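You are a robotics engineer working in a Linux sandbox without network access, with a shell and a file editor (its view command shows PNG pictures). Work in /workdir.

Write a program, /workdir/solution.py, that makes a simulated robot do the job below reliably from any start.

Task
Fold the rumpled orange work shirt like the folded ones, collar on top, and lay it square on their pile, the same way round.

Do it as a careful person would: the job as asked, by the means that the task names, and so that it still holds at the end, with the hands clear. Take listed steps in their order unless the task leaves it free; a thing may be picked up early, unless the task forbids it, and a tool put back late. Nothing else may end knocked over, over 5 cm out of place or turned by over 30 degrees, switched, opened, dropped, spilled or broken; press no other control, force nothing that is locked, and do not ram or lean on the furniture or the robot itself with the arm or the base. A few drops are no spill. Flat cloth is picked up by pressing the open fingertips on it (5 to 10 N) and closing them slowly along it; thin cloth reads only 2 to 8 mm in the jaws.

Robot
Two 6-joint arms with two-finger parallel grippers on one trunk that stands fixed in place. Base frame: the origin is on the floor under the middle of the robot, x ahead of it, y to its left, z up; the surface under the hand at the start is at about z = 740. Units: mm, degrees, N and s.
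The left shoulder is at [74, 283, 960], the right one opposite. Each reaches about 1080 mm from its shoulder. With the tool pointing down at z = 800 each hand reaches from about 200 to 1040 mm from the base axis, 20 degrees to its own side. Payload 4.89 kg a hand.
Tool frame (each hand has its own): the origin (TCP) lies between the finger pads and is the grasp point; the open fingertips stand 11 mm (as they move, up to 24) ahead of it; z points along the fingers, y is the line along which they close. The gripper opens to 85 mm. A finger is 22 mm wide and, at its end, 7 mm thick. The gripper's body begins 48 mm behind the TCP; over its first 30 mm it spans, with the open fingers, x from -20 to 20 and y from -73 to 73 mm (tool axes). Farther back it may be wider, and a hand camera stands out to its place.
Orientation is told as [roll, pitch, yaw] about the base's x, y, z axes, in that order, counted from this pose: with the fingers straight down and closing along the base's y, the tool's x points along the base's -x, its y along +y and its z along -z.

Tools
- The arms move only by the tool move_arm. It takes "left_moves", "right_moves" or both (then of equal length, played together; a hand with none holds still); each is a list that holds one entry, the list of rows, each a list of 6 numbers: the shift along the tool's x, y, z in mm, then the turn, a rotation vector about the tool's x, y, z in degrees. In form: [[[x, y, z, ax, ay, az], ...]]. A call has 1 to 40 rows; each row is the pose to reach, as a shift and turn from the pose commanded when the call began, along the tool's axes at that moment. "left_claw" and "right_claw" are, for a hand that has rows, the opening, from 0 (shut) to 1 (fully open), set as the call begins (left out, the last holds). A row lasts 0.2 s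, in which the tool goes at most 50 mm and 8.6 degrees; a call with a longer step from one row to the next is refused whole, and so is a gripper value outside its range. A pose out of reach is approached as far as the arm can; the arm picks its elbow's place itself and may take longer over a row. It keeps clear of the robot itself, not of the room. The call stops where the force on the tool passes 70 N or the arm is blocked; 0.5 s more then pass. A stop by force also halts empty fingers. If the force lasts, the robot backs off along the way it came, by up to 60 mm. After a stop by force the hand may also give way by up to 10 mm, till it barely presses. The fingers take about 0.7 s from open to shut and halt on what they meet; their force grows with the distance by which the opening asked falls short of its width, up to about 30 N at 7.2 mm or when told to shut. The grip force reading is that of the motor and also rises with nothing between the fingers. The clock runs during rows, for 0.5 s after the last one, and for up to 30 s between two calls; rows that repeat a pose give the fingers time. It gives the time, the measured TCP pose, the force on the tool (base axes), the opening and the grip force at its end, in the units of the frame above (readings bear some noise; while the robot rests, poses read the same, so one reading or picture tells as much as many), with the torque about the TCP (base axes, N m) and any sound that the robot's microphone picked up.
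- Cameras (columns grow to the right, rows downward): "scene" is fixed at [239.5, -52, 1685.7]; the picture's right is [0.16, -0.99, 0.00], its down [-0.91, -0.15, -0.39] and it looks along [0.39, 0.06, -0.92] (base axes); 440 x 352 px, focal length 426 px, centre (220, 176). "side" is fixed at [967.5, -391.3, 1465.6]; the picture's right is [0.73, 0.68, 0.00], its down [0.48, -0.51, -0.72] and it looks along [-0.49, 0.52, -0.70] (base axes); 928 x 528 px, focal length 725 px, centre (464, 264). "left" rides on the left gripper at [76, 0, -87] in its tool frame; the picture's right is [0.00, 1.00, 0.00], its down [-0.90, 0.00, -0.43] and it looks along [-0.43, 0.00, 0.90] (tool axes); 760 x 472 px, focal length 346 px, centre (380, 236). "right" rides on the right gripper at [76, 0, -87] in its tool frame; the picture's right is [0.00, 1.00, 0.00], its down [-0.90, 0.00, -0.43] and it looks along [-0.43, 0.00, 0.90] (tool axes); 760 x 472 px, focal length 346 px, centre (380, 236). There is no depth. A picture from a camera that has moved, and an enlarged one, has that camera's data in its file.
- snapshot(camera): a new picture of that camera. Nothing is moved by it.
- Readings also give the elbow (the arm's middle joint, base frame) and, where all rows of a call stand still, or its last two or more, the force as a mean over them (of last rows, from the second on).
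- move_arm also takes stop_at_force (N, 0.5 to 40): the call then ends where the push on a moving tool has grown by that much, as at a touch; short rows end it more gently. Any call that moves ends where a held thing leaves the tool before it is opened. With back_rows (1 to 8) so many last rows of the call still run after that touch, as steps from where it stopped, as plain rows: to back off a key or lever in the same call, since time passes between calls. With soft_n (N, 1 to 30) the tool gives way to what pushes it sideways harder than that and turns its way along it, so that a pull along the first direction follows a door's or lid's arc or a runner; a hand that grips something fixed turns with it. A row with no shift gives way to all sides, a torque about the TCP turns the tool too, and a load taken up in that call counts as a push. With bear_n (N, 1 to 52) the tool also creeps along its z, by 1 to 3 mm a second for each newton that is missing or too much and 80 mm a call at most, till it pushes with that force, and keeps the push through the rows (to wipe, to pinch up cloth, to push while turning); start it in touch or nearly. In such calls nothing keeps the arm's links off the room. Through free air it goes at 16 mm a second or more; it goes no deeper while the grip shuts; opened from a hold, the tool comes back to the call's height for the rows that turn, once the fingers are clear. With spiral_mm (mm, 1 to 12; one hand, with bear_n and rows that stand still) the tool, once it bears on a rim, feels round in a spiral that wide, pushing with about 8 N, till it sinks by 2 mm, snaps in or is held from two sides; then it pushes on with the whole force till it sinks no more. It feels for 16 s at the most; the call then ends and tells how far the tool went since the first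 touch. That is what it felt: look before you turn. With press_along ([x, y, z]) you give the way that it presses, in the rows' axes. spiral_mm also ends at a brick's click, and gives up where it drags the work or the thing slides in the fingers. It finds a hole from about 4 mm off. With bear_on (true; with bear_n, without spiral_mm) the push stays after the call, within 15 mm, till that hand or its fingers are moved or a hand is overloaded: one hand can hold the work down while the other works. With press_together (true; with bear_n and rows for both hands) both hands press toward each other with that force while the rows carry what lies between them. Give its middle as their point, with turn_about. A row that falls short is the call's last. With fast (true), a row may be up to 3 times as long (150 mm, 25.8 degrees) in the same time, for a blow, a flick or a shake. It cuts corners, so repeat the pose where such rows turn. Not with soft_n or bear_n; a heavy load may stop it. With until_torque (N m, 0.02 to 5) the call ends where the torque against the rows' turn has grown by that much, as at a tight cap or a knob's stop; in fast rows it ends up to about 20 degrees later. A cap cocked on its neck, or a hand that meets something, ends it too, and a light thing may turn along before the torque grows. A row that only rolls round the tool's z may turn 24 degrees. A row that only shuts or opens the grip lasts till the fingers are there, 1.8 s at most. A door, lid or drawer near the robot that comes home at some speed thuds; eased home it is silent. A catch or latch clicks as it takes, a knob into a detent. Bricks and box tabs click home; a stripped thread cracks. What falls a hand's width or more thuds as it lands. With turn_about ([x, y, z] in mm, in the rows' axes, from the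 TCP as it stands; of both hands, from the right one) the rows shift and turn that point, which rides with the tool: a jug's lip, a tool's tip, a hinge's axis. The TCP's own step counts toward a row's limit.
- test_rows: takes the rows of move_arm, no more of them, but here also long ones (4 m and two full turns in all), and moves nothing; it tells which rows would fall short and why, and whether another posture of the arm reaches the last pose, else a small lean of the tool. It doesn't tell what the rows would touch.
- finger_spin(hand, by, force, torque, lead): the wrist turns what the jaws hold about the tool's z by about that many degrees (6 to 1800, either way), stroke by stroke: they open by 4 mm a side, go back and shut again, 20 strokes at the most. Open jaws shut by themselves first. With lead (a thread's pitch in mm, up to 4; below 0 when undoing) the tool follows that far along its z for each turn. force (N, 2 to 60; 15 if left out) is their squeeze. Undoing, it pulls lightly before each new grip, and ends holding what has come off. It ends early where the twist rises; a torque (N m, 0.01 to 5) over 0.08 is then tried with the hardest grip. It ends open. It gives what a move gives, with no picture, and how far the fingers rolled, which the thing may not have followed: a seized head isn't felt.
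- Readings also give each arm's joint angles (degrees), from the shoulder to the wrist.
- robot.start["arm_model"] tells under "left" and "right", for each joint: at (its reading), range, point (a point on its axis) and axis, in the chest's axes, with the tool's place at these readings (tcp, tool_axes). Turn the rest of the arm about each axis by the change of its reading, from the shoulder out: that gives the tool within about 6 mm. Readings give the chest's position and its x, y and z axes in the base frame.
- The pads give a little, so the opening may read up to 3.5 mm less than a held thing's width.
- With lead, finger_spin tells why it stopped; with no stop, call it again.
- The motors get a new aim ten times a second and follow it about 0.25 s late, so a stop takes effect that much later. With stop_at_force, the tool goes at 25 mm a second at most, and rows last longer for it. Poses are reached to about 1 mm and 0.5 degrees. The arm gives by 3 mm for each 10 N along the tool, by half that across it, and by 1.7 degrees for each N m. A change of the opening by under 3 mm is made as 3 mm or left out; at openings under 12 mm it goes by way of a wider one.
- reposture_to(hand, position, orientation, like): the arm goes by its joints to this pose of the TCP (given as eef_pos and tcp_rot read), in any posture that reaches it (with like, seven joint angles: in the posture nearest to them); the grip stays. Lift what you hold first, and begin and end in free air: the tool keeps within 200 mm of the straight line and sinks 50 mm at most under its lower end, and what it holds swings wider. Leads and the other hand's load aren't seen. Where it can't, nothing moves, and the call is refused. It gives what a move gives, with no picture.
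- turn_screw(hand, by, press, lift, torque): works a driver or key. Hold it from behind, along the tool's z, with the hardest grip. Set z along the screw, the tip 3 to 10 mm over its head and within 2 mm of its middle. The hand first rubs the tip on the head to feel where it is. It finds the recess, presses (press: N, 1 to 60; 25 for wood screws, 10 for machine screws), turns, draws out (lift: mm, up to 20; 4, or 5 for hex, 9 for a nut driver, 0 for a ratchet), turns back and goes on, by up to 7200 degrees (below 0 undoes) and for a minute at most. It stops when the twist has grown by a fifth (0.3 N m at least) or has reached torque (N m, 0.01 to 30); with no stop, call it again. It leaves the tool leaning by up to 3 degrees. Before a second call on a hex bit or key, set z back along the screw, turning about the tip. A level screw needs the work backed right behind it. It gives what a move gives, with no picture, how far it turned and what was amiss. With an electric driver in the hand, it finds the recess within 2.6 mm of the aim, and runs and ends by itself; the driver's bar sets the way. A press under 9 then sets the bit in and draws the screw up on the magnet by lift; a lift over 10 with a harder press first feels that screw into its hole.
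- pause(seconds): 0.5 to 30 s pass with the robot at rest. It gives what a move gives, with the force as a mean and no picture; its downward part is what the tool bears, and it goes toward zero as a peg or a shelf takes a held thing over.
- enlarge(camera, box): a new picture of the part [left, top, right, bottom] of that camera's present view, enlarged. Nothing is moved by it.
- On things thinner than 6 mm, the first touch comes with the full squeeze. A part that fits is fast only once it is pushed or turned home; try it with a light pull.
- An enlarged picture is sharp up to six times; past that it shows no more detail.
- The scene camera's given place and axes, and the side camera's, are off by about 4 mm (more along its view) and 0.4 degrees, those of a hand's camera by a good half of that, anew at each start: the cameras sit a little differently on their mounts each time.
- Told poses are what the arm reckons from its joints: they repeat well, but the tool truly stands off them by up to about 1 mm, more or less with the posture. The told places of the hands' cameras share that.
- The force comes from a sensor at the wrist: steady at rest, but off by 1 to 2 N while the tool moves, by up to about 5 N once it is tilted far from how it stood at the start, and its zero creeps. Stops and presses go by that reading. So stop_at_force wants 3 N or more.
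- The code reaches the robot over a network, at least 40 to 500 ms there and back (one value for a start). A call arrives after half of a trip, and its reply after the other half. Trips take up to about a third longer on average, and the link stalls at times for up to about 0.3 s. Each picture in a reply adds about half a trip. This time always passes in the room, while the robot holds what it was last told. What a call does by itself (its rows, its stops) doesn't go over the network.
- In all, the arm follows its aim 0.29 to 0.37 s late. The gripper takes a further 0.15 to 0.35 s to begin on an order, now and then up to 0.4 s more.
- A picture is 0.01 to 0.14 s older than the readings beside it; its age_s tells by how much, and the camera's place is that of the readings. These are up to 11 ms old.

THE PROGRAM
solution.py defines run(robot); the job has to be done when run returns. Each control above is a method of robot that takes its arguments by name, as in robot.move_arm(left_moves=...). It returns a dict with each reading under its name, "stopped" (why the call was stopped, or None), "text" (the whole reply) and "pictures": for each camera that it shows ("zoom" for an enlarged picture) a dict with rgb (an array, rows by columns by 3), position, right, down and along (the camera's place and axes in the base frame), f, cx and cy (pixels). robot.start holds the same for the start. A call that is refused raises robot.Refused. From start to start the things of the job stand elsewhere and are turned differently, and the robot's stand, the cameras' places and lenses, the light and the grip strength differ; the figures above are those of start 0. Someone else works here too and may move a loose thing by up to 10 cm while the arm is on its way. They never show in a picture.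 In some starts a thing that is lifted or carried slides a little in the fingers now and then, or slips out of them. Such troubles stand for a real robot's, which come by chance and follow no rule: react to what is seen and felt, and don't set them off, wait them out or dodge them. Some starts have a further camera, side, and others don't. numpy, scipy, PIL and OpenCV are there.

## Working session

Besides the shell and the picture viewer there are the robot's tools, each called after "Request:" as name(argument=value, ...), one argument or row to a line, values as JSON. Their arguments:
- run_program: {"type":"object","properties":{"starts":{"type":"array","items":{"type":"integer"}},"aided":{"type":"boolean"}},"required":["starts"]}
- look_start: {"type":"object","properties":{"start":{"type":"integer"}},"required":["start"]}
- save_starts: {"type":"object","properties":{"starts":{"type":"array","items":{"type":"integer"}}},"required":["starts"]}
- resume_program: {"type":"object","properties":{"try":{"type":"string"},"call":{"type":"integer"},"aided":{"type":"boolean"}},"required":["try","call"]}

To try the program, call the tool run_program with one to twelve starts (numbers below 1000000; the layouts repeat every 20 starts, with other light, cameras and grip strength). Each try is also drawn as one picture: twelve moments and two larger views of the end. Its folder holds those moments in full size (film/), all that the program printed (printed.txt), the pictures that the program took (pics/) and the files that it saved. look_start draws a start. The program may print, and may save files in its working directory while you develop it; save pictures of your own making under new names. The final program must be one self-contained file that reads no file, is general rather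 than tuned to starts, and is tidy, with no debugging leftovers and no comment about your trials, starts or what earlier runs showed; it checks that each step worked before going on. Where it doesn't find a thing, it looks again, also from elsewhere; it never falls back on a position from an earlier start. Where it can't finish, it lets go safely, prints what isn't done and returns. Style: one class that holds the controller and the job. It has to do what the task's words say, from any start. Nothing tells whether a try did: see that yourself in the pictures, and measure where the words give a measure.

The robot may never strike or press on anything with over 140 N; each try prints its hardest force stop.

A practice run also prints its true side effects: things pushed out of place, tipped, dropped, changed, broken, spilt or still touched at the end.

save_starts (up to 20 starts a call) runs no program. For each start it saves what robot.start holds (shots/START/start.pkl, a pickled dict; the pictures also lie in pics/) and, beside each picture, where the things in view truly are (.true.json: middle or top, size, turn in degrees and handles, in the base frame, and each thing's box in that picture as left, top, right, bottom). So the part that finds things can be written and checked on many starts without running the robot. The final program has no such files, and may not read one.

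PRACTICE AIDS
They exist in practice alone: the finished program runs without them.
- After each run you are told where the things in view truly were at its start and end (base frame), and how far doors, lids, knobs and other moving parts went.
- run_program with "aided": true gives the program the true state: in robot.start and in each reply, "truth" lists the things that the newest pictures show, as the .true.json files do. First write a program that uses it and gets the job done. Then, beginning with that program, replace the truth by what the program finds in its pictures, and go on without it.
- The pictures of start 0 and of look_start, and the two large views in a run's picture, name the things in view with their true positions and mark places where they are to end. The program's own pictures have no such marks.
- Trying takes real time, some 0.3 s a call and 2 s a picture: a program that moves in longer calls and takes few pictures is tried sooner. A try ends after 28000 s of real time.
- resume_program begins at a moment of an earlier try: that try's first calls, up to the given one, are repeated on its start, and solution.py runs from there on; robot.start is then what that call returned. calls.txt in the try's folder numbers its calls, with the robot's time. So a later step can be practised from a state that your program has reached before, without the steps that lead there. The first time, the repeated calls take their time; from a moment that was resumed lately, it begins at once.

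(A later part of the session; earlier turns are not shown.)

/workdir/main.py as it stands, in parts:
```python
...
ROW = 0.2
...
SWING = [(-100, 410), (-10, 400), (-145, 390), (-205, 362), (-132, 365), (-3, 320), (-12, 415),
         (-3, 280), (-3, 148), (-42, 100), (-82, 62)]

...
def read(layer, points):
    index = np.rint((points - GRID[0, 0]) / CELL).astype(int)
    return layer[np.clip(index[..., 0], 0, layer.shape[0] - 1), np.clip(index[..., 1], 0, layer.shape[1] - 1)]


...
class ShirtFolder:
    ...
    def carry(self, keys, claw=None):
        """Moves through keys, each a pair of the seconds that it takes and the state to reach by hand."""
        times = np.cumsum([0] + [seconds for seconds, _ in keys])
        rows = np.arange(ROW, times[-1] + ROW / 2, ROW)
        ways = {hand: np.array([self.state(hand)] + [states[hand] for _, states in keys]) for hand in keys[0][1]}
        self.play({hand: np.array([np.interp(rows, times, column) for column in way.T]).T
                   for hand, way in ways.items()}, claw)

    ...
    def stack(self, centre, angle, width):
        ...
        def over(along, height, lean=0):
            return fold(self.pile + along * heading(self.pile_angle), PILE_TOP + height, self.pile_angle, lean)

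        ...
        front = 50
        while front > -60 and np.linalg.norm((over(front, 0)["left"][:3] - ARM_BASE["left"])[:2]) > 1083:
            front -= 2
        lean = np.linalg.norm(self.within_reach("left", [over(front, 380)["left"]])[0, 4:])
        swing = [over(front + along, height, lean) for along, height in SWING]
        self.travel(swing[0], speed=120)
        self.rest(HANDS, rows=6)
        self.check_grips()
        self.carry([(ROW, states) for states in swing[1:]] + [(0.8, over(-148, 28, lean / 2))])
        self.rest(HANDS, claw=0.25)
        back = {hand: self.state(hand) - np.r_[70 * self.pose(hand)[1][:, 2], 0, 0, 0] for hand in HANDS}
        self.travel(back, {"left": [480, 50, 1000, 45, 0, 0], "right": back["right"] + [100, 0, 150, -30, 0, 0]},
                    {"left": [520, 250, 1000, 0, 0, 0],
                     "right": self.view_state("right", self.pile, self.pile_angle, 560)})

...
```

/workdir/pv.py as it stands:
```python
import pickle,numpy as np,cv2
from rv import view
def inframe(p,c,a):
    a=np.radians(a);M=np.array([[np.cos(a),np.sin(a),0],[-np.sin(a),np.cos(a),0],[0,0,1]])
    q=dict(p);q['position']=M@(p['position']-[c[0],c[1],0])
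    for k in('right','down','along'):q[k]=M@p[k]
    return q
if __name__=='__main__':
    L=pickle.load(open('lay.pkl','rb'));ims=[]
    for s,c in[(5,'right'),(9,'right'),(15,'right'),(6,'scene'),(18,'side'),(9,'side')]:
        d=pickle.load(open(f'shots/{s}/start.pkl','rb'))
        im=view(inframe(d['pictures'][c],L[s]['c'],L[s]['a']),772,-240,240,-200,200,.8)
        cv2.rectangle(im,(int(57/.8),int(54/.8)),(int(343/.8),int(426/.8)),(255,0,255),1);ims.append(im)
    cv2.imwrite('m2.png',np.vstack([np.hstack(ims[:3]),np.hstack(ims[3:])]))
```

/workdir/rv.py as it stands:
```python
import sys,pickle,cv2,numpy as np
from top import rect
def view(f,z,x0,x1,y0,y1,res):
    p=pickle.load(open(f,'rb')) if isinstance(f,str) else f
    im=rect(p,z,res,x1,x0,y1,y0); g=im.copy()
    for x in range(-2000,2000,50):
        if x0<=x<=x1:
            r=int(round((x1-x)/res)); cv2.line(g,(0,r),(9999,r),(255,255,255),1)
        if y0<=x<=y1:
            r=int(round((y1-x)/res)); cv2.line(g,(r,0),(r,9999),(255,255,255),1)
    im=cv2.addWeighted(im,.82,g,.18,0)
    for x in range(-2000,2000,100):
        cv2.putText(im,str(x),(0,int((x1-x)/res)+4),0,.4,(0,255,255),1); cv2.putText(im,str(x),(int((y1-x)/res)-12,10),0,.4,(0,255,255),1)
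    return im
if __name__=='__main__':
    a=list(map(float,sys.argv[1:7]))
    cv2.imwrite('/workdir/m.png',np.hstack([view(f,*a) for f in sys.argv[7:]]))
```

```bash
cd /workdir && cat mk.sh dev/hooks.py lg.py all.py; ls; ls dev runs | head -80
```

```text
#!/bin/bash
cd /workdir; if [ "$1" = final ]; then cp main.py solution.py; else cat main.py dev/hooks.py dev/$1.py > solution.py; fi; date


import os,time,pickle,builtins
def log(*a):
    with open("log.txt","a") as f: builtins.print(*a,file=f)
def start_no(): return int(os.getcwd().split('start')[-1]) if 'start' in os.getcwd() else 0
Base=ShirtFolder
class Hooks(Base):
    n=0;tag='survey'
    def note(s,tag):
        l=s.reading
        log(f"[{tag}] t={l['time_s']}",*(f"| {s.state(h)[:3].round().astype(int).tolist()} o={l[h+'_opening']} g={l[h+'_finger_force']:.0f}".replace(', ',',') for h in HANDS))
    def photo(s,hand):
        p=super().photo(hand);s.n+=1
        pickle.dump(dict(p,me={k:v for k,v in vars(s).items() if k not in('robot','reading')},states={h:s.state(h) for h in HANDS}),open(f"p{s.n:02d}_{s.tag}_{hand}.pkl",'wb'));return p
    def locate_pile(s,yaw):
        s.tag='pile';r=super().locate_pile(yaw);log('   pile',r,s.pile.round(),s.pile_angle,s.table_edge);return r
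    def spread_by_hem(s,*a): s.tag='hem';log('   hem',*a);return super().spread_by_hem(*a)
    def overview(s,x,y,z): s.tag='flat' if z<747 else 'strip';return super().overview(x,y,z)
    def follow_pile(s):
        s.tag='over';s.note('over');p=s.pile;super().follow_pile()
        if p is not s.pile: log('  ! pile moved',s.pile-p)
    def inspect(s): s.tag='end';return super().inspect()
    def find_loose_grips(s,p): r=super().find_loose_grips(p);log('  ! loose',[(g[0].tolist(),round(g[1])) for g in r.values()]);return r
    def find_half_fold(s,p): r=super().find_half_fold(p);log('   w',round(r[2]));return r
    def rest(s,hands,rows=1,claw=None,**o):
        if claw and o: s.note('thin')
        elif claw and claw<.2: s.note('weak')
        super().rest(hands,rows,claw,**o)
    def pinch(s,*a,**k): super().pinch(*a,**k);s.note('pinch')
    def tauten(s,*a): r=super().tauten(*a);log('   half',round(r));return r
ShirtFolder=Hooks
import glob,sys,os,re
N=sys.argv[1] if len(sys.argv)>1 else sorted(os.listdir('runs'))[-1][:3]
for d in sorted(glob.glob(f'runs/{N}_*'),key=lambda d:int(d.split('start')[1])):
    o=[]
    for l in open(d+'/log.txt'):
        m=re.match(r'\[(pinch|thin|over)\]',l)
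        if m: o.append(m[1].replace('pinch','p')+':'+','.join(a+'/'+b for a,b in re.findall(r'o=(\S+) g=(\S+)',l)))
        if l.startswith(("   w ","   half",'FAIL','  TEXT','  !')): o.append(l.strip()[:70])
    print(d.split('start')[1],*o)
# one row per start: flat, strip, end (pile frame)
import cv2,numpy as np,glob,sys,os,pickle
from rv import view
from top import rect
from pv import inframe
L=pickle.load(open('lay.pkl','rb'))
N=sys.argv[1] if len(sys.argv)>1 and sys.argv[1]!='-' else sorted(os.listdir('runs'))[-1][:3]
tags=sys.argv[2].split(',') if len(sys.argv)>2 else ['flat','strip','end'];cols=int(sys.argv[3]) if len(sys.argv)>3 else 2
Hh=int(sys.argv[4]) if len(sys.argv)>4 else 300
F=np.array([(-178,-139),(145,-139),(160,-85),(174,-72),(156,-35),(156,35),(174,72),(160,85),(145,139),(-178,139)],float)
ims=[]
for d in sorted(glob.glob(f'runs/{N}_*'),key=lambda d:int(d.split('start')[1])):
    n=int(d.split('start')[1]);row=[]
    ld=lambda t,h:pickle.load(open(sorted(glob.glob(f'{d}/*_{t}_{h}.pkl'))[-1],'rb'))
    for t in tags:
        try:
            if t=='end':
                res=480/Hh;im=rect(inframe(ld(t,'right'),L[n%20]['c'],L[n%20]['a']),795,res,240,-240,210,-210)
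                cv2.polylines(im,[(([210,240]-F[:,::-1])/res).astype('i4')],True,(255,255,0),1)
            else:
                l,r=ld(t,'left'),ld(t,'right');x=l['position'][0]+l['along'][0]*600;res=740/Hh;a=370 if t=='flat' else 190;z=742 if t=='flat' else 750;cut=l['position'][1]-310
                im=np.hstack([rect(l,z,res,x+a,x-a,cut+390,cut),rect(r,z,res,x+a,x-a,cut,cut-(400 if t=='flat' else 380))])
                if t=='strip': im=np.rot90(im).copy();im=cv2.resize(im,(int(im.shape[1]*Hh/im.shape[0]),Hh))
        except IndexError: im=np.zeros((Hh,100,3),'u1')
        row.append(cv2.resize(im,(im.shape[1],Hh)))
    im=np.hstack(row);cv2.putText(im,str(n),(4,22),0,.7,(255,255,255),2);ims.append(im)
w=max(i.shape[1] for i in ims);ims=[np.pad(i,((0,2),(0,w+4-i.shape[1]),(0,0))) for i in ims]
while len(ims)%cols: ims.append(ims[0]*0)
cv2.imwrite('m.png',np.vstack([np.hstack(ims[i:i+cols]) for i in range(0,len(ims),cols)]))
all.py
chain.py
crop.py
dev
dry.py
last.sh
lay.pkl
lay.py
lg.py
m.png
m2.png
main.py
mk.sh
mont.py
o3.txt
old
opt.py
opt3.py
pics
pv.py
runs
rv.py
sheet.py
shots
solution.py
start0
t1.py
t2.py
t3.py
t4.py
t5.py
t6.py
top.py
two.py
dev:
arm.py
e1.py
e10.py
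e2.py
e3.py
e4.py
e5.py
e6.py
e7.py
e8.py
e9.py
f1.py
f2.py
g0.py
g1.py
g2.py
hooks.py
job.py
kin.py
lib.py
see.py

runs:
002_start0
003_start0
004_start0
005_start0
006_start0
007_start0
008_start0
008_start11
008_start19
009_start0
009_start11
009_start19
009_start2
009_start9
010_start0
011_start0
012_start0
012_start10
012_start11
012_start18
012_start19
012_start2
012_start3
012_start5
012_start7
012_start9
013_start0
013_start100
013_start20
013_start40
013_start60
013_start80
014_start0
014_start10
014_start22
014_start23
014_start38
014_start45
014_start47
014_start59
014_start9
015_start0
015_start10
015_start22
015_start23
015_start25
015_start3
015_start38
015_start42
015_start44
015_start47
015_start59
015_start9
016_start10
016_start19
016_start2
```

```bash
cd /workdir && sed -n 300,420p main.py; cat dry.py
```

```text
        row = (picture["cy"] + picture["f"] * down - 0.5).astype(np.float32)
        rows, columns = picture["rgb"].shape[:2]
        seen = (column >= 0) & (column <= columns - 1) & (row >= 0) & (row <= rows - 1)
        seen &= down < 0.07 + 0.5 * np.maximum(np.abs(across) - 0.42, 0)
        red, green, blue = cv2.split(cv2.remap(picture["rgb"].astype(np.float32), column, row, cv2.INTER_LINEAR))
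        warmth = (red - blue) / (red + green + blue + 20)
        orange = seen & (warmth > 0.16) & (red - green > 0.42 * (red - blue))
        return {"seen": seen, "orange": grow(grow(orange, -2), 2), "warmth": warmth}

    @staticmethod
    def merge(plans):
        return {layer: np.any([plan[layer] for plan in plans], axis=0) for layer in ("seen", "orange")}

    def look(self, hand, z):
        return self.plan(self.photo(hand), z)

    def photo(self, hand):
        return self.robot.snapshot(camera=hand)["pictures"][hand]

    def overview(self, x, y, z):
        """The plan of a shirt that lies across the table about x, y; each camera takes one half."""
        self.travel({hand: self.view_state(hand, (x, y + 185 * SIDE[hand]), -90, 530) for hand in HANDS})
        return self.merge([self.look(hand, z) for hand in HANDS])

    def find_table_edge(self, plan):
        bare = plan["seen"] & ~grow(plan["orange"], 50) & (np.abs(GRID[..., 1]) < 560)
        rows = np.flatnonzero(bare.sum(axis=1) > 20)
        x = GRID[rows, 0, 0]
        tint = np.array([np.median(plan["warmth"][row][bare[row]]) for row in rows])
        self.table_tint = np.median(tint[(x > 500) & (x < 680)])
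        self.table_edge = x[(x < 520) & (tint > self.table_tint + 0.04)].max(initial=x[0])

    @staticmethod
    def match_folded(plan, centre, angles, span, step):
        """Score, centre and angle of the best match with a folded shirt's colours within span of centre."""
        def lattice(*halves):
            ticks = [step * np.arange(-(half // step), half // step + 1) for half in halves]
            return np.stack(np.meshgrid(*ticks, indexing="ij"), axis=-1)

        local, window = lattice(210, 170), lattice(210 + span, 170 + span)
        shape = np.zeros(local.shape[:2], np.uint8)
        cv2.fillPoly(shape, [np.rint((FOLDED - local[0, 0])[:, ::-1] / step).astype(np.int32)], 1)
        stripes = (local[..., 0] <= -132) | (np.abs(local[..., 0] + 70) <= 22)
        pattern = (np.where((shape > 0) & ~stripes, 1, -1) / shape.size).astype(np.float32)
        signs = (2 * plan["orange"] - plan["seen"]).astype(np.float32)
        best = (-np.inf,)
        for angle in angles:
            scores = cv2.matchTemplate(read(signs, centre + window @ frame(angle)), pattern, cv2.TM_CCORR)
            scores = cv2.GaussianBlur(scores, (0, 0), 5 / step)
            if scores.max() > best[0]:
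                shift = window[np.unravel_index(scores.argmax(), scores.shape)] - local[0, 0]
                best = (scores.max(), centre + shift @ frame(angle), float(angle))
        return best

    def shirt_mask(self, plan):
        """The largest orange thing beside the pile, with its stripes."""
        local = np.abs((GRID - self.pile) @ frame(self.pile_angle).T)
        orange = plan["orange"] & ~((local[..., 0] < 215) & (local[..., 1] < 160))
        whole = grow(grow(orange, 32), -32) | orange
        _, labels, stats, _ = cv2.connectedComponentsWithStats(whole.astype(np.uint8))
        if not whole.any():
            raise RuntimeError("the shirt is not in view")
        return labels == 1 + stats[1:, cv2.CC_STAT_AREA].argmax()

    def can_pinch(self, hand, spot, yaw):
        state = self.touch_state(hand, 2, spot, yaw)
        return spot[0] > self.table_edge and self.stretch(hand, state[:3], state[4:])[0] < LONGEST_STRETCH + 15

    def find_hem(self, plan):
        """The hem's corners by the hand that is to take them, the way it faces, and whether the stripes are up."""
        shirt = self.shirt_mask(plan)
        orange = shirt & plan["orange"]
        vertices = outline(shirt, 8)
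        best, best_score = None, 0.75
        for left, right in vertices[np.argwhere(np.abs(cdist(vertices, vertices) - HEM_WIDTH + 20) < 60)]:
            facing = bearing((left - right) @ frame(90).T)
            out, side = frame(facing)
            line = np.linspace(right + 20 * side, left - 20 * side, 40)
            flanks = np.linspace(20, 120, 10)[:, None] * out
            inside = np.r_[line - 30 * out, left - 25 * side - flanks, right + 25 * side - flanks]
            outside = np.r_[line + 35 * out, left + 25 * side - flanks, right - 25 * side - flanks]
            score = read(orange, inside).mean() - read(shirt | ~plan["seen"], outside).mean()
            score -= abs(np.linalg.norm(left - right) - HEM_WIDTH) / 600
            face_up = max(read(shirt & ~orange, line - depth * out).mean() for depth in range(300, 400, 10)) > 0.4
            corners = dict(zip(HANDS, (right, left) if face_up else (left, right)))
            uncrossed = corners["left"][1] > corners["right"][1] - 170
            if score > best_score and uncrossed and all(self.can_pinch(h, corners[h], facing) for h in HANDS):
                best, best_score = (corners, facing, face_up), score
        return best

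    def find_corner(self, plan, corner, facing, side):
        """From close by: a hem corner (side 1 is left of the way the hem faces), and the way it faces there."""
        points = GRID[self.shirt_mask(plan) & plan["orange"]]
        for _ in range(2):
            axes = frame(facing) * [[1], [side]]
            local = (points - corner) @ axes.T
            local = local[np.abs(local).max(axis=1) < 110]
            if len(local) < 200:
                raise RuntimeError("a hem corner is no longer where it was")
            tip = local[local.sum(axis=1).argmax()]
            places = tip[1] - np.arange(10, 70, 4)
            slope, offset = fit_line(places, extent(local[:, ::-1], places)[1])
            seam = np.median(extent(local, tip[0] - np.arange(8, 30, 4))[1])
            corner = corner + np.array([slope * seam + offset, seam]) @ axes
            facing -= side * np.degrees(np.arctan(slope))
            if np.isnan(corner).any() or tip.max() > 100 or not read(plan["seen"], corner + np.array([8, 8]) @ axes):
                raise RuntimeError("a hem corner is no longer where it was")
        return corner, facing

    def find_loose_grips(self, plan):
        """On a shirt whose hem doesn't show: two spots wide apart at its right end, else just one."""
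        spots = outline(grow(self.shirt_mask(plan) & (GRID[..., 0] > self.table_edge + 15), -22), 1)
        grips, best_score = {"left": (spots[spots[:, 1].argmax()], -90)}, -np.inf
        usable = {hand: [spot for spot in spots if self.can_pinch(hand, spot, -60)] for hand in HANDS}
        for left in usable["left"]:
            for right in usable["right"]:
                turn = bearing(left - right) - 90
                score = 0.55 * (left[0] - right[0]) - left[1] - right[1]
                if score > best_score and 230 < np.linalg.norm(left - right) < 470 and -105 < turn < 20:
                    grips, best_score = {"left": (left, turn), "right": (right, turn)}, score
        return grips
# kinematic dry run with a fake robot: python3 dry.py layouts [scenario]
import pickle,json,numpy as np,sys,os,traceback
from scipy.spatial.transform import Rotation as Rot
import main as S
src=open('/workdir/old/dev/hooks.py').read();G=dict(np=np,SIDE=S.SIDE,ARM_BASE=S.ARM_BASE);exec(src[src.index('SG='):src.index('class Hooks')],G)
R0=np.diag([-1.,1,-1]);L=pickle.load(open('/workdir/lay.pkl','rb'));XE=list(G['XE'].values());W={}
class Fake:
    class Refused(Exception): pass
    def __init__(s,n,slip=None):
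        s.start=pickle.load(open(f'/workdir/shots/{n}/start.pkl','rb'));s.n=n;s.slip=slip
        s.hem=[np.array(t['own_corners'])[:2,:2] for c in s.start['pictures'] for t in json.load(open(f'/workdir/shots/{n}/pics/000_{c}.true.json'))['things'] if t['name'][0]=='o'][0]
        s.r=dict(s.start,stopped=None);s.cnt={}
    def move_arm(s,**a):
        s.r=dict(s.r,stopped=None);P={};n=len(a.get('left_moves',a.get('right_moves'))[0])
        st=[f for f in traceback.extract_stack() if f.filename.endswith('main.py') and f.name not in('work','run','send','play','carry','travel','rest')]
        tag='>'.join(f.name for f in st);s.cnt[tag]=s.cnt.get(tag,0)+1
        for h in S.HANDS:
            M=np.array(a.get(h+'_moves',[[[0]*6]*n])[0],float);d=np.diff(np.r_[[[0]*6],M],axis=0);k=3 if a.get('fast') else 1
            Q=Rot.from_rotvec(np.r_[[[0]*3],M[:,3:]],degrees=True)
            if np.linalg.norm(d[:,:3],axis=1).max()>50*k or np.degrees((Q[:-1].inv()*Q[1:]).magnitude()).max()>8.6*k: print('REFUSED',s.n,tag,h)
            R=Rot.from_euler('xyz',s.r[h+'_tcp_rot'],degrees=True).as_matrix()@R0
            P[h]=[(s.r[h+'_eef_pos']+R@M[i,:3],R@Q[i+1].as_matrix()) for i in range(n)]
            if s.slip and s.slip[:2]==(tag,s.cnt[tag]): P[h]=P[h][:max(1,int(n*s.slip[2]))];s.r['stopped']='slip'
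            s.r[h+'_eef_pos']=P[h][-1][0];s.r[h+'_tcp_rot']=Rot.from_matrix(P[h][-1][1]@R0).as_euler('xyz',degrees=True)
            if h+'_claw' in a: s.r[h+'_opening']=max(5,85*a[h+'_claw']);s.r[h+'_finger_force']=30
        if a.get('fast'):
            w=W.setdefault(tag+':%d'%st[-1].lineno,{})
            for i,(p,q) in enumerate(zip(P['left'],P['right'])):
                G['Q6'].update(left=0,right=0);c=G['clear'](p,q)
                for k,v in dict(clear=c[:3],D=-max(c[3:5]),q5=c[5],low=c[6],own=c[7],q6=-int(max(G['Q6'].values()))).items(): w[k]=min(w.get(k,(v,s.n,i)),(v,s.n,i))
        return s.r
class X(S.ShirtFolder):
    script=[]
    def photo(s,*a): pass
    plan=merge=follow_pile=inspect=photo
    def clearance(s,p): return 100
    def find_table_edge(s,p): s.table_edge=XE[s.robot.n]-8
    def match_folded(s,*a): return 1,L[s.robot.n]['c'],L[s.robot.n]['a']
    def find_side_fold(s,p):
        s.now=s.todo.pop(0) if s.todo else 'flat'
        if s.now=='flat': x=s.spread_x+150;s.half=305;return np.array([[x,s.collar_y+680],[x,s.collar_y+90]])
    def find_hem(s,p):
        s.half=220;x,y=s.spread_x,s.collar_y;A=np.array
        if s.now=='hem': l,r=s.robot.hem;return dict(left=l,right=r),S.bearing(l-r)-90,False
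        if s.now=='down': return dict(left=A([x+235,y+90]),right=A([x-235,y+90])),-90,False
        if s.now=='up': return dict(right=A([x+235,y+90]),left=A([x-235,y+90])),-90,True
        if s.now=='again': return dict(left=A([x+235,y+695]),right=A([x-235,min(y+695,560)])),90,True
    def find_loose_grips(s,p):
        half,turn,s.half=s.now;c=np.array([s.spread_x,s.collar_y+150])
        return {h:(c+S.SIDE[h]*half*S.heading(turn+90),turn) for h in S.HANDS}
    def find_corner(s,p,c,f,side): return c,f+(12 if s.now=='hem' else 0)*side
    def find_half_fold(s,p): return np.array([max(s.table_edge+400,720)-112,s.collar_y+390]),-90,250
    def tauten(s,*a): return s.half
S.print=lambda *a:None
for n in eval(sys.argv[1]):
    x=X(Fake(n,eval(sys.argv[3]) if len(sys.argv)>3 else None));x.todo=eval(sys.argv[2]) if len(sys.argv)>2 else ['hem'];r=x.work()
    if r: print(n,r)
lim=dict(clear=(45,),D=-808,q5=25,low=55,own=30,q6=-171)
for k,w in W.items():
    b={q:v for q,v in w.items() if v[0]<lim[q]}
    if b: print(k,b)
```

```bash
cd /workdir && python3 - <<'E'
s=open('main.py').read()
s=s.replace("(-3, 280), (-3, 148), (-42, 100), (-82, 62)]","(-3, 280), (-3, 148), (-42, 100)]")
s=s.replace("""        self.carry([(ROW, states) for states in swing[1:]] + [(0.8, over(-148, 28, lean / 2))])
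""","""        self.carry([(ROW, states) for states in swing[1:]]
                   + [(ROW, over(front - 82, 62, 0.9 * lean)), (0.8, over(-148, 28, lean / 2))])
""")
open('main.py','w').write(s)
E
python3 dry.py "range(20)"; ./mk.sh g0
```

```text
stack:604 {'clear': ((36, 'cam', 'tool'), 3, 11)}
stack:615 {'D': (-811, 10, 5)}
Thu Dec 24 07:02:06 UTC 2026
```

Request:
run_program(
  starts=[101,104,106,108,112,113,114,115,116,117,102,119],
)

```text
start 101: the program ran to its end; ended at 102 s after 55 calls; force stops 0; side effects: none; picture: runs/018_start101/film.png
truly, at the start (base frame, mm): orange work shirt middle [612.0, 82.0, 759.0], its own corners (two of the hem, then the upper outer ends) [[912.0, 316.0, 742.0], [831.0, -168.0, 742.0], [541.0, -63.0, 741.0], [433.0, 269.0, 741.0]], the middle of its top edge [459.0, -54.0, 747.0], 52% lying open; folded work shirt middle [700.0, -436.0, 769.0], turned -92.0 degrees; folded work shirt middle [705.0, -435.0, 749.0], turned -94.0 degrees
truly, at the end (base frame, mm): orange work shirt middle [695.0, -434.0, 791.0], its own corners (two of the hem, then the upper outer ends) [[844.0, -323.0, 794.0], [840.0, -517.0, 787.0], [787.0, -443.0, 784.0], [795.0, -456.0, 790.0]], the middle of its top edge [869.0, -440.0, 781.0], 29% lying open
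The shirt lies folded on the pile.

start 104: the program ran to its end; ended at 132 s after 60 calls; force stops 0; side effects: none; picture: runs/018_start104/film.png
truly, at the start (base frame, mm): orange work shirt middle [682.0, 51.0, 759.0], its own corners (two of the hem, then the upper outer ends) [[970.0, 299.0, 742.0], [912.0, -188.0, 742.0], [617.0, -97.0, 741.0], [494.0, 229.0, 741.0]], the middle of its top edge [535.0, -92.0, 747.0], 52% lying open; folded work shirt middle [737.0, -434.0, 769.0], turned -83.0 degrees; folded work shirt middle [740.0, -422.0, 749.0], turned -85.0 degrees
truly, at the end (base frame, mm): orange work shirt middle [729.0, -440.0, 794.0], its own corners (two of the hem, then the upper outer ends) [[873.0, -316.0, 795.0], [877.0, -494.0, 790.0], [819.0, -437.0, 792.0], [839.0, -442.0, 796.0]], the middle of its top edge [891.0, -438.0, 781.0], 27% lying open
The shirt lies folded on the pile.

start 106: the program ran to its end; ended at 111 s after 55 calls; force stops 0; side effects: none; picture: runs/018_start106/film.png
truly, at the start (base frame, mm): orange work shirt middle [597.0, 43.0, 759.0], its own corners (two of the hem, then the upper outer ends) [[930.0, 227.0, 742.0], [775.0, -238.0, 742.0], [504.0, -89.0, 741.0], [449.0, 255.0, 741.0]], the middle of its top edge [425.0, -68.0, 747.0], 52% lying open; folded work shirt middle [628.0, -426.0, 769.0], turned -88.0 degrees; folded work shirt middle [634.0, -420.0, 749.0], turned -91.0 degrees
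truly, at the end (base frame, mm): orange work shirt middle [623.0, -427.0, 792.0], its own corners (two of the hem, then the upper outer ends) [[764.0, -372.0, 795.0], [775.0, -505.0, 790.0], [724.0, -424.0, 784.0], [725.0, -453.0, 790.0]], the middle of its top edge [791.0, -423.0, 781.0], 27% lying open
The shirt lies folded on the pile.

start 108: the program ran to its end; ended at 123 s after 61 calls; force stops 0; side effects: none; picture: runs/018_start108/film.png
truly, at the start (base frame, mm): orange work shirt middle [592.0, 70.0, 759.0], its own corners (two of the hem, then the upper outer ends) [[910.0, 278.0, 742.0], [790.0, -198.0, 742.0], [509.0, -69.0, 741.0], [429.0, 270.0, 741.0]], the middle of its top edge [428.0, -53.0, 746.0], 52% lying open; folded work shirt middle [656.0, -427.0, 769.0], turned -75.0 degrees; folded work shirt middle [657.0, -420.0, 749.0], turned -78.0 degrees
truly, at the end (base frame, mm): orange work shirt middle [650.0, -431.0, 792.0], its own corners (two of the hem, then the upper outer ends) [[752.0, -297.0, 795.0], [797.0, -477.0, 793.0], [750.0, -443.0, 786.0], [752.0, -387.0, 785.0]], the middle of its top edge [821.0, -402.0, 781.0], 28% lying open
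The shirt lies folded on the pile.

start 112: the program ran to its end; ended at 107 s after 55 calls; force stops 0; side effects: none; picture: runs/018_start112/film.png
truly, at the start (base frame, mm): orange work shirt middle [613.0, 48.0, 759.0], its own corners (two of the hem, then the upper outer ends) [[825.0, 363.0, 742.0], [899.0, -122.0, 742.0], [590.0, -113.0, 741.0], [385.0, 169.0, 741.0]], the middle of its top edge [510.0, -129.0, 747.0], 52% lying open; folded work shirt middle [629.0, -480.0, 769.0], turned -74.0 degrees; folded work shirt middle [629.0, -474.0, 749.0], turned -77.0 degrees
truly, at the end (base frame, mm): orange work shirt middle [621.0, -481.0, 792.0], its own corners (two of the hem, then the upper outer ends) [[726.0, -352.0, 800.0], [785.0, -526.0, 794.0], [709.0, -466.0, 784.0], [722.0, -453.0, 786.0]], the middle of its top edge [780.0, -440.0, 781.0], 28% lying open
The shirt lies folded on the pile.

start 113: the program ran to its end; ended at 134 s after 58 calls; force stops 0; side effects: none; picture: runs/018_start113/film.png
truly, at the start (base frame, mm): orange work shirt middle [597.0, 82.0, 759.0], its own corners (two of the hem, then the upper outer ends) [[906.0, 304.0, 742.0], [805.0, -176.0, 742.0], [519.0, -60.0, 741.0], [425.0, 276.0, 741.0]], the middle of its top edge [438.0, -47.0, 746.0], 52% lying open; folded work shirt middle [650.0, -423.0, 769.0], turned -92.0 degrees; folded work shirt middle [655.0, -422.0, 749.0], turned -94.0 degrees
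truly, at the end (base frame, mm): orange work shirt middle [640.0, -422.0, 793.0], its own corners (two of the hem, then the upper outer ends) [[740.0, -374.0, 802.0], [750.0, -539.0, 797.0], [739.0, -444.0, 785.0], [740.0, -453.0, 802.0]], the middle of its top edge [814.0, -421.0, 781.0], 28% lying open
The shirt lies folded on the pile.

start 114: the program ran to its end; ended at 128 s after 60 calls; force stops 0; side effects: none; picture: runs/018_start114/film.png
truly, at the start (base frame, mm): orange work shirt middle [545.0, 156.0, 759.0], its own corners (two of the hem, then the upper outer ends) [[838.0, 399.0, 742.0], [771.0, -87.0, 742.0], [478.0, 9.0, 741.0], [360.0, 337.0, 741.0]], the middle of its top edge [396.0, 16.0, 747.0], 52% lying open; folded work shirt middle [575.0, -339.0, 769.0], turned -84.0 degrees; folded work shirt middle [578.0, -329.0, 749.0], turned -86.0 degrees
truly, at the end (base frame, mm): orange work shirt middle [566.0, -344.0, 792.0], its own corners (two of the hem, then the upper outer ends) [[661.0, -217.0, 803.0], [713.0, -428.0, 794.0], [679.0, -360.0, 788.0], [668.0, -353.0, 801.0]], the middle of its top edge [737.0, -323.0, 781.0], 29% lying open
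The shirt lies folded on the pile.

start 115: the program ran to its end; ended at 111 s after 59 calls; force stops 0; side effects: none; picture: runs/018_start115/film.png
truly, at the start (base frame, mm): orange work shirt middle [562.0, -14.0, 759.0], its own corners (two of the hem, then the upper outer ends) [[879.0, 195.0, 742.0], [761.0, -281.0, 742.0], [479.0, -153.0, 741.0], [398.0, 186.0, 741.0]], the middle of its top edge [399.0, -138.0, 747.0], 52% lying open; folded work shirt middle [622.0, -498.0, 769.0], turned -85.0 degrees; folded work shirt middle [626.0, -489.0, 749.0], turned -88.0 degrees
truly, at the end (base frame, mm): orange work shirt middle [618.0, -507.0, 792.0], its own corners (two of the hem, then the upper outer ends) [[762.0, -419.0, 783.0], [765.0, -593.0, 804.0], [720.0, -554.0, 789.0], [712.0, -527.0, 794.0]], the middle of its top edge [791.0, -492.0, 781.0], 27% lying open
The shirt lies folded on the pile.

start 116: the program ran to its end; ended at 150 s after 64 calls; force stops 0; side effects: none; picture: runs/018_start116/film.png
truly, at the start (base frame, mm): orange work shirt middle [603.0, -23.0, 759.0], its own corners (two of the hem, then the upper outer ends) [[883.0, 234.0, 742.0], [841.0, -254.0, 742.0], [543.0, -173.0, 741.0], [409.0, 149.0, 741.0]], the middle of its top edge [461.0, -170.0, 747.0], 52% lying open; folded work shirt middle [645.0, -483.0, 769.0], turned -99.0 degrees; folded work shirt middle [649.0, -480.0, 749.0], turned -102.0 degrees
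truly, at the end (base frame, mm): orange work shirt middle [638.0, -487.0, 793.0], its own corners (two of the hem, then the upper outer ends) [[807.0, -421.0, 799.0], [759.0, -613.0, 794.0], [740.0, -510.0, 786.0], [737.0, -499.0, 788.0]], the middle of its top edge [806.0, -508.0, 781.0], 30% lying open
The shirt lies folded on the pile.

start 117: the program ran to its end; ended at 136 s after 61 calls; force stops 0; side effects: none; picture: runs/018_start117/film.png
truly, at the start (base frame, mm): orange work shirt middle [641.0, 93.0, 759.0], its own corners (two of the hem, then the upper outer ends) [[880.0, 388.0, 742.0], [910.0, -101.0, 742.0], [604.0, -65.0, 741.0], [424.0, 234.0, 741.0]], the middle of its top edge [522.0, -74.0, 747.0], 52% lying open; folded work shirt middle [723.0, -419.0, 769.0], turned -83.0 degrees; folded work shirt middle [726.0, -408.0, 749.0], turned -86.0 degrees
truly, at the end (base frame, mm): orange work shirt middle [712.0, -422.0, 793.0], its own corners (two of the hem, then the upper outer ends) [[835.0, -312.0, 789.0], [853.0, -491.0, 794.0], [794.0, -401.0, 789.0], [826.0, -415.0, 786.0]], the middle of its top edge [889.0, -407.0, 781.0], 29% lying open
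The shirt lies folded on the pile.

start 102: the program ran to its end; ended at 117 s after 58 calls; force stops 0; side effects: none; picture: runs/018_start102/film.png
truly, at the start (base frame, mm): orange work shirt middle [598.0, 104.0, 759.0], its own corners (two of the hem, then the upper outer ends) [[903.0, 332.0, 742.0], [812.0, -150.0, 742.0], [524.0, -40.0, 741.0], [423.0, 294.0, 741.0]], the middle of its top edge [442.0, -29.0, 747.0], 52% lying open; folded work shirt middle [750.0, -348.0, 769.0], turned -104.0 degrees; folded work shirt middle [753.0, -340.0, 749.0], turned -107.0 degrees
truly, at the end (base frame, mm): orange work shirt middle [740.0, -346.0, 792.0], its own corners (two of the hem, then the upper outer ends) [[906.0, -301.0, 792.0], [846.0, -490.0, 787.0], [837.0, -391.0, 784.0], [814.0, -399.0, 793.0]], the middle of its top edge [901.0, -369.0, 782.0], 28% lying open
The shirt lies folded on the pile.

start 119: the program ran to its end; ended at 129 s after 59 calls; force stops 0; side effects: none; picture: runs/018_start119/film.png
truly, at the start (base frame, mm): orange work shirt middle [671.0, -4.0, 759.0], its own corners (two of the hem, then the upper outer ends) [[960.0, 243.0, 742.0], [901.0, -244.0, 742.0], [606.0, -152.0, 741.0], [483.0, 175.0, 741.0]], the middle of its top edge [524.0, -146.0, 747.0], 52% lying open; folded work shirt middle [693.0, -502.0, 769.0], turned -101.0 degrees; folded work shirt middle [697.0, -498.0, 749.0], turned -103.0 degrees
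truly, at the end (base frame, mm): orange work shirt middle [682.0, -504.0, 793.0], its own corners (two of the hem, then the upper outer ends) [[845.0, -475.0, 798.0], [824.0, -613.0, 789.0], [762.0, -512.0, 790.0], [767.0, -551.0, 799.0]], the middle of its top edge [840.0, -550.0, 784.0], 27% lying open
The shirt lies folded on the pile.
```

```bash
cd /workdir; python3 lg.py; python3 all.py - flat,strip,end 2 320
```

```text
101 p:3.6/28,3.2/28 half 218 p:3.2/28,4.0/28 half 317 w 232 p:5.6/21,6.5/23 over:5.2/19,5.6/21
102 p:4.3/31,3.1/31 half 215 p:6.0/20,4.1/31 half 311 w 231 p:6.7/25,5.5/19 over:6.5/25,4.3/30
104 p:3.6/13,3.2/36 half 217 p:4.4/36,3.6/36 half 313 w 230 p:5.2/25,6.4/30 over:4.8/23,6.0/27
106 p:3.9/26,3.9/27 half 215 p:7.6/21,4.5/26 half 311 w 227 p:6.4/19,7.3/16 over:6.4/19,6.7/15
108 p:3.6/43,4.0/44 half 216 p:4.3/44,3.6/44 half 311 w 233 p:4.3/44,6.8/20 over:4.3/44,6.0/18
112 p:3.1/24,3.7/23 half 222 p:6.8/18,4.4/15 half 317 w 228 p:7.1/16,5.4/14 over:6.5/14,4.8/24
113 p:3.1/24,3.1/19 half 218 p:8.1/15,3.9/24 half 308 w 229 p:6.8/13,6.5/20 over:6.8/13,6.0/19
114 p:3.6/17,3.6/26 half 216 p:6.0/16,4.8/17 half 308 w 233 p:6.8/16,6.0/19 over:6.4/15,6.0/19
115 p:3.5/23,4.0/23 half 214 p:4.8/23,3.5/23 half 312 w 227 p:6.8/14,7.3/16 over:6.4/13,6.4/14
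116 p:3.1/45,3.1/45 half 221 p:6.4/24,3.6/45 half 314 w 233 p:4.5/45,6.7/18 over:4.5/45,5.9/14
117 p:3.2/36,3.2/24 half 218 p:6.4/16,4.0/35 half 307 w 227 p:6.8/28,6.4/21 over:6.4/25,6.0/19
119 p:3.6/34,4.3/11 half 211 p:4.3/35,3.6/24 half 309 w 233 p:6.3/28,6.9/28 over:5.9/27,6.3/26
```

View /workdir/m.png

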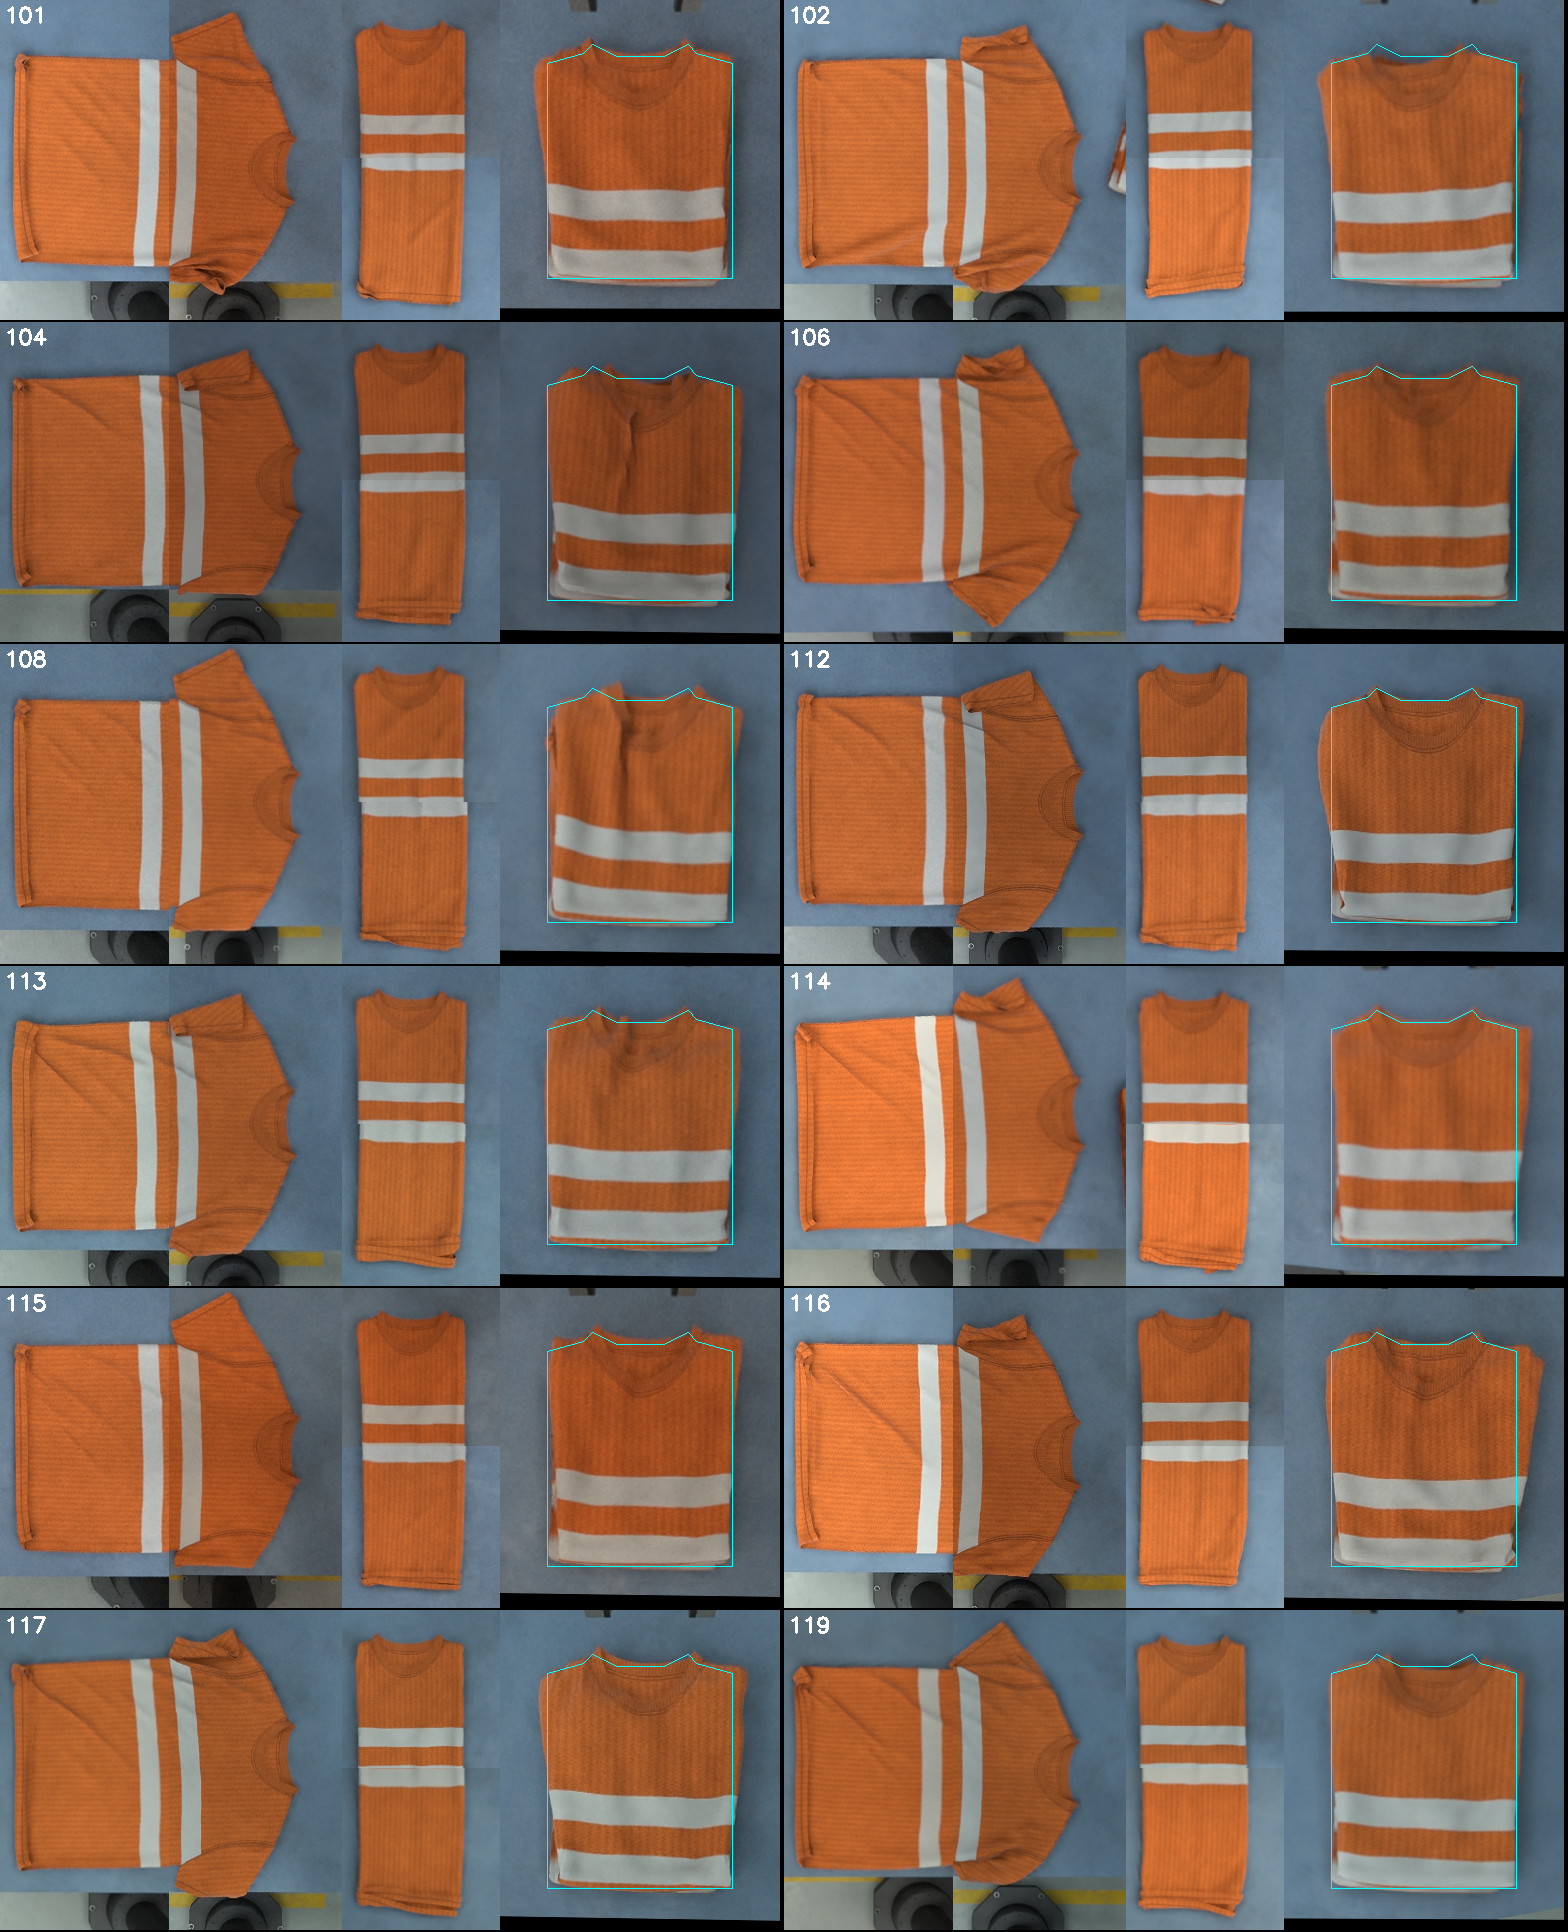

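```bash
cd /workdir && python3 all.py 016 end 6 300; python3 lg.py 016; grep -n "def find_half_fold" -A22 old/dev/*.py | cut -d- -f3- | head -60; grep -n "def stack" -A60 old/dev/job.py | head -90; ls old/dev
```

```text
2 thin:2.4/36,3.6/36 over:6.0/21,5.2/36
3 over:6.5/10,6.8/17
7 thin:6.3/24,3.8/10 over:5.9/22,6.3/13
9 thin:2.0/32,3.2/35 over:6.4/14,6.4/13
10 thin:2.3/38,3.6/38 over:4.3/38,4.3/38
19 thin:4.0/26,2.3/43 over:5.7/31,6.7/12
23 over:4.0/34,6.0/21
24 thin:2.3/41,3.2/31 over:4.8/28,5.2/41
25 over:6.1/20,4.8/34
27 over:5.5/30,5.9/24
30 thin:2.5/17,3.2/20 over:6.0/20,6.0/18
39 TEXT 75.6 ['stopped in row 3 (left hand): the held thing left the tool FAIL lost tauten
115:    def stack(self, throw, inset):
116-        plan = self.look(HANDS, TABLE + 10, "strip")
117-        self.truth()
118-        band, angle, width, length = self.find_half_line(plan)
119-        self.locate_pile(-90)
120-        centre = band - 21 * heading(angle)
121-        aside = {h: SIDE[h] * (width / 2 - inset[h]) for h in HANDS}
122-        splay = 22
123-        grips = {h: (centre + aside[h] * heading(angle + 90), angle + 90, 0 if h == "left" else splay) for h in HANDS}
124-        self.travel({"left": [np.r_[grips["left"][0] + [0, 60], 1000, angle + 60], self.touch_state("left", *grips["left"][:2], 100)],
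125-                     "right": [np.r_[grips["right"][0] + [0, -200], 1000, angle + 60, splay, 0], self.touch_state("right", *grips["right"][:2], 100, splay)]}, claw=0.65)
126-        self.pinch(grips, 0.72, 6, 5, 4.2)
127-        self.log("pinch3")
128-
129-        def fold(place, z, turn, lean=0):
130-            across = heading(turn + 90)
131-            left, right = place + np.outer([aside["left"] + 8, aside["right"] - 2], across)
132-            cramped = np.clip((360 - place[0]) / 100, 0, 1)
133-            inward = -34 * cramped * heading(turn)
134-            return (np.r_[left, z, turn + 90, inward + lean * heading(bearing(left - ARM_BASE["left"][:2]))],
135-                    np.r_[right, z, turn + 90, inward + (splay - 12 * cramped) * across])
136-
137-        def over(along, height, lean=0):
138-            return fold(self.pile + along * heading(self.pile_angle), PILE_TOP + height, self.pile_angle, lean)
139-
140-        front = max(s for s in range(-60, 52, 2) if s < -58 or np.linalg.norm((over(s, 0)[0][:3] - ARM_BASE["left"])[:2]) < 1083)
141-        lean = np.linalg.norm(self.reachable("left", [over(front, 380)[0]])[0, 4:])
142-        print('   front', front, 'lean', round(lean))
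143-        self.carry([(1.8, fold(centre, 1190, angle)), (1.2, fold((centre + self.pile) / 2 + [0, 100], 1200, -30)),
144-                    (1.6, over(front + throw[0][0], throw[0][1], lean))])
145-        self.rest(HANDS, 8)
146-        self.log("over")
147-        self.held("carry")
148-        self.look(["right"], PILE_TOP, "over")
149-        self.truth()
150-        self.carry([(0.2, over(front + a, z, lean)) for a, z in throw[1:]] + [(0.2, over(front - 85, 65, 0.9 * lean)), (0.8, over(-159, 28, lean / 2))])
151-        self.log("laid3")
152-        self.rest(HANDS, claw=0.25)
153-        back = lambda h, by: self.state(h) - np.r_[by * self.pose(h)[1][:, 2], 0, 0, 0]
154-        self.travel({"left": [back("left", 70), [480, 50, 1000, 45], [520, 250, 1000, 0]],
155-                     "right": [back("right", 70), back("right", 70) + [100, 0, 150, -30, 0, 0], self.view_state("right", self.pile, self.pile_angle, 560)]})
156-        self.look(["right"], PILE_TOP + 20, "end")
157-        self.snap("scene", "end")
158-        self.truth()
arm.py
e1.py
e10.py
e2.py
e3.py
e4.py
e5.py
e6.py
e7.py
e8.py
e9.py
f1.py
f2.py
g1.py
g2.py
hooks.py
job.py
kin.py
lib.py
see.py
```

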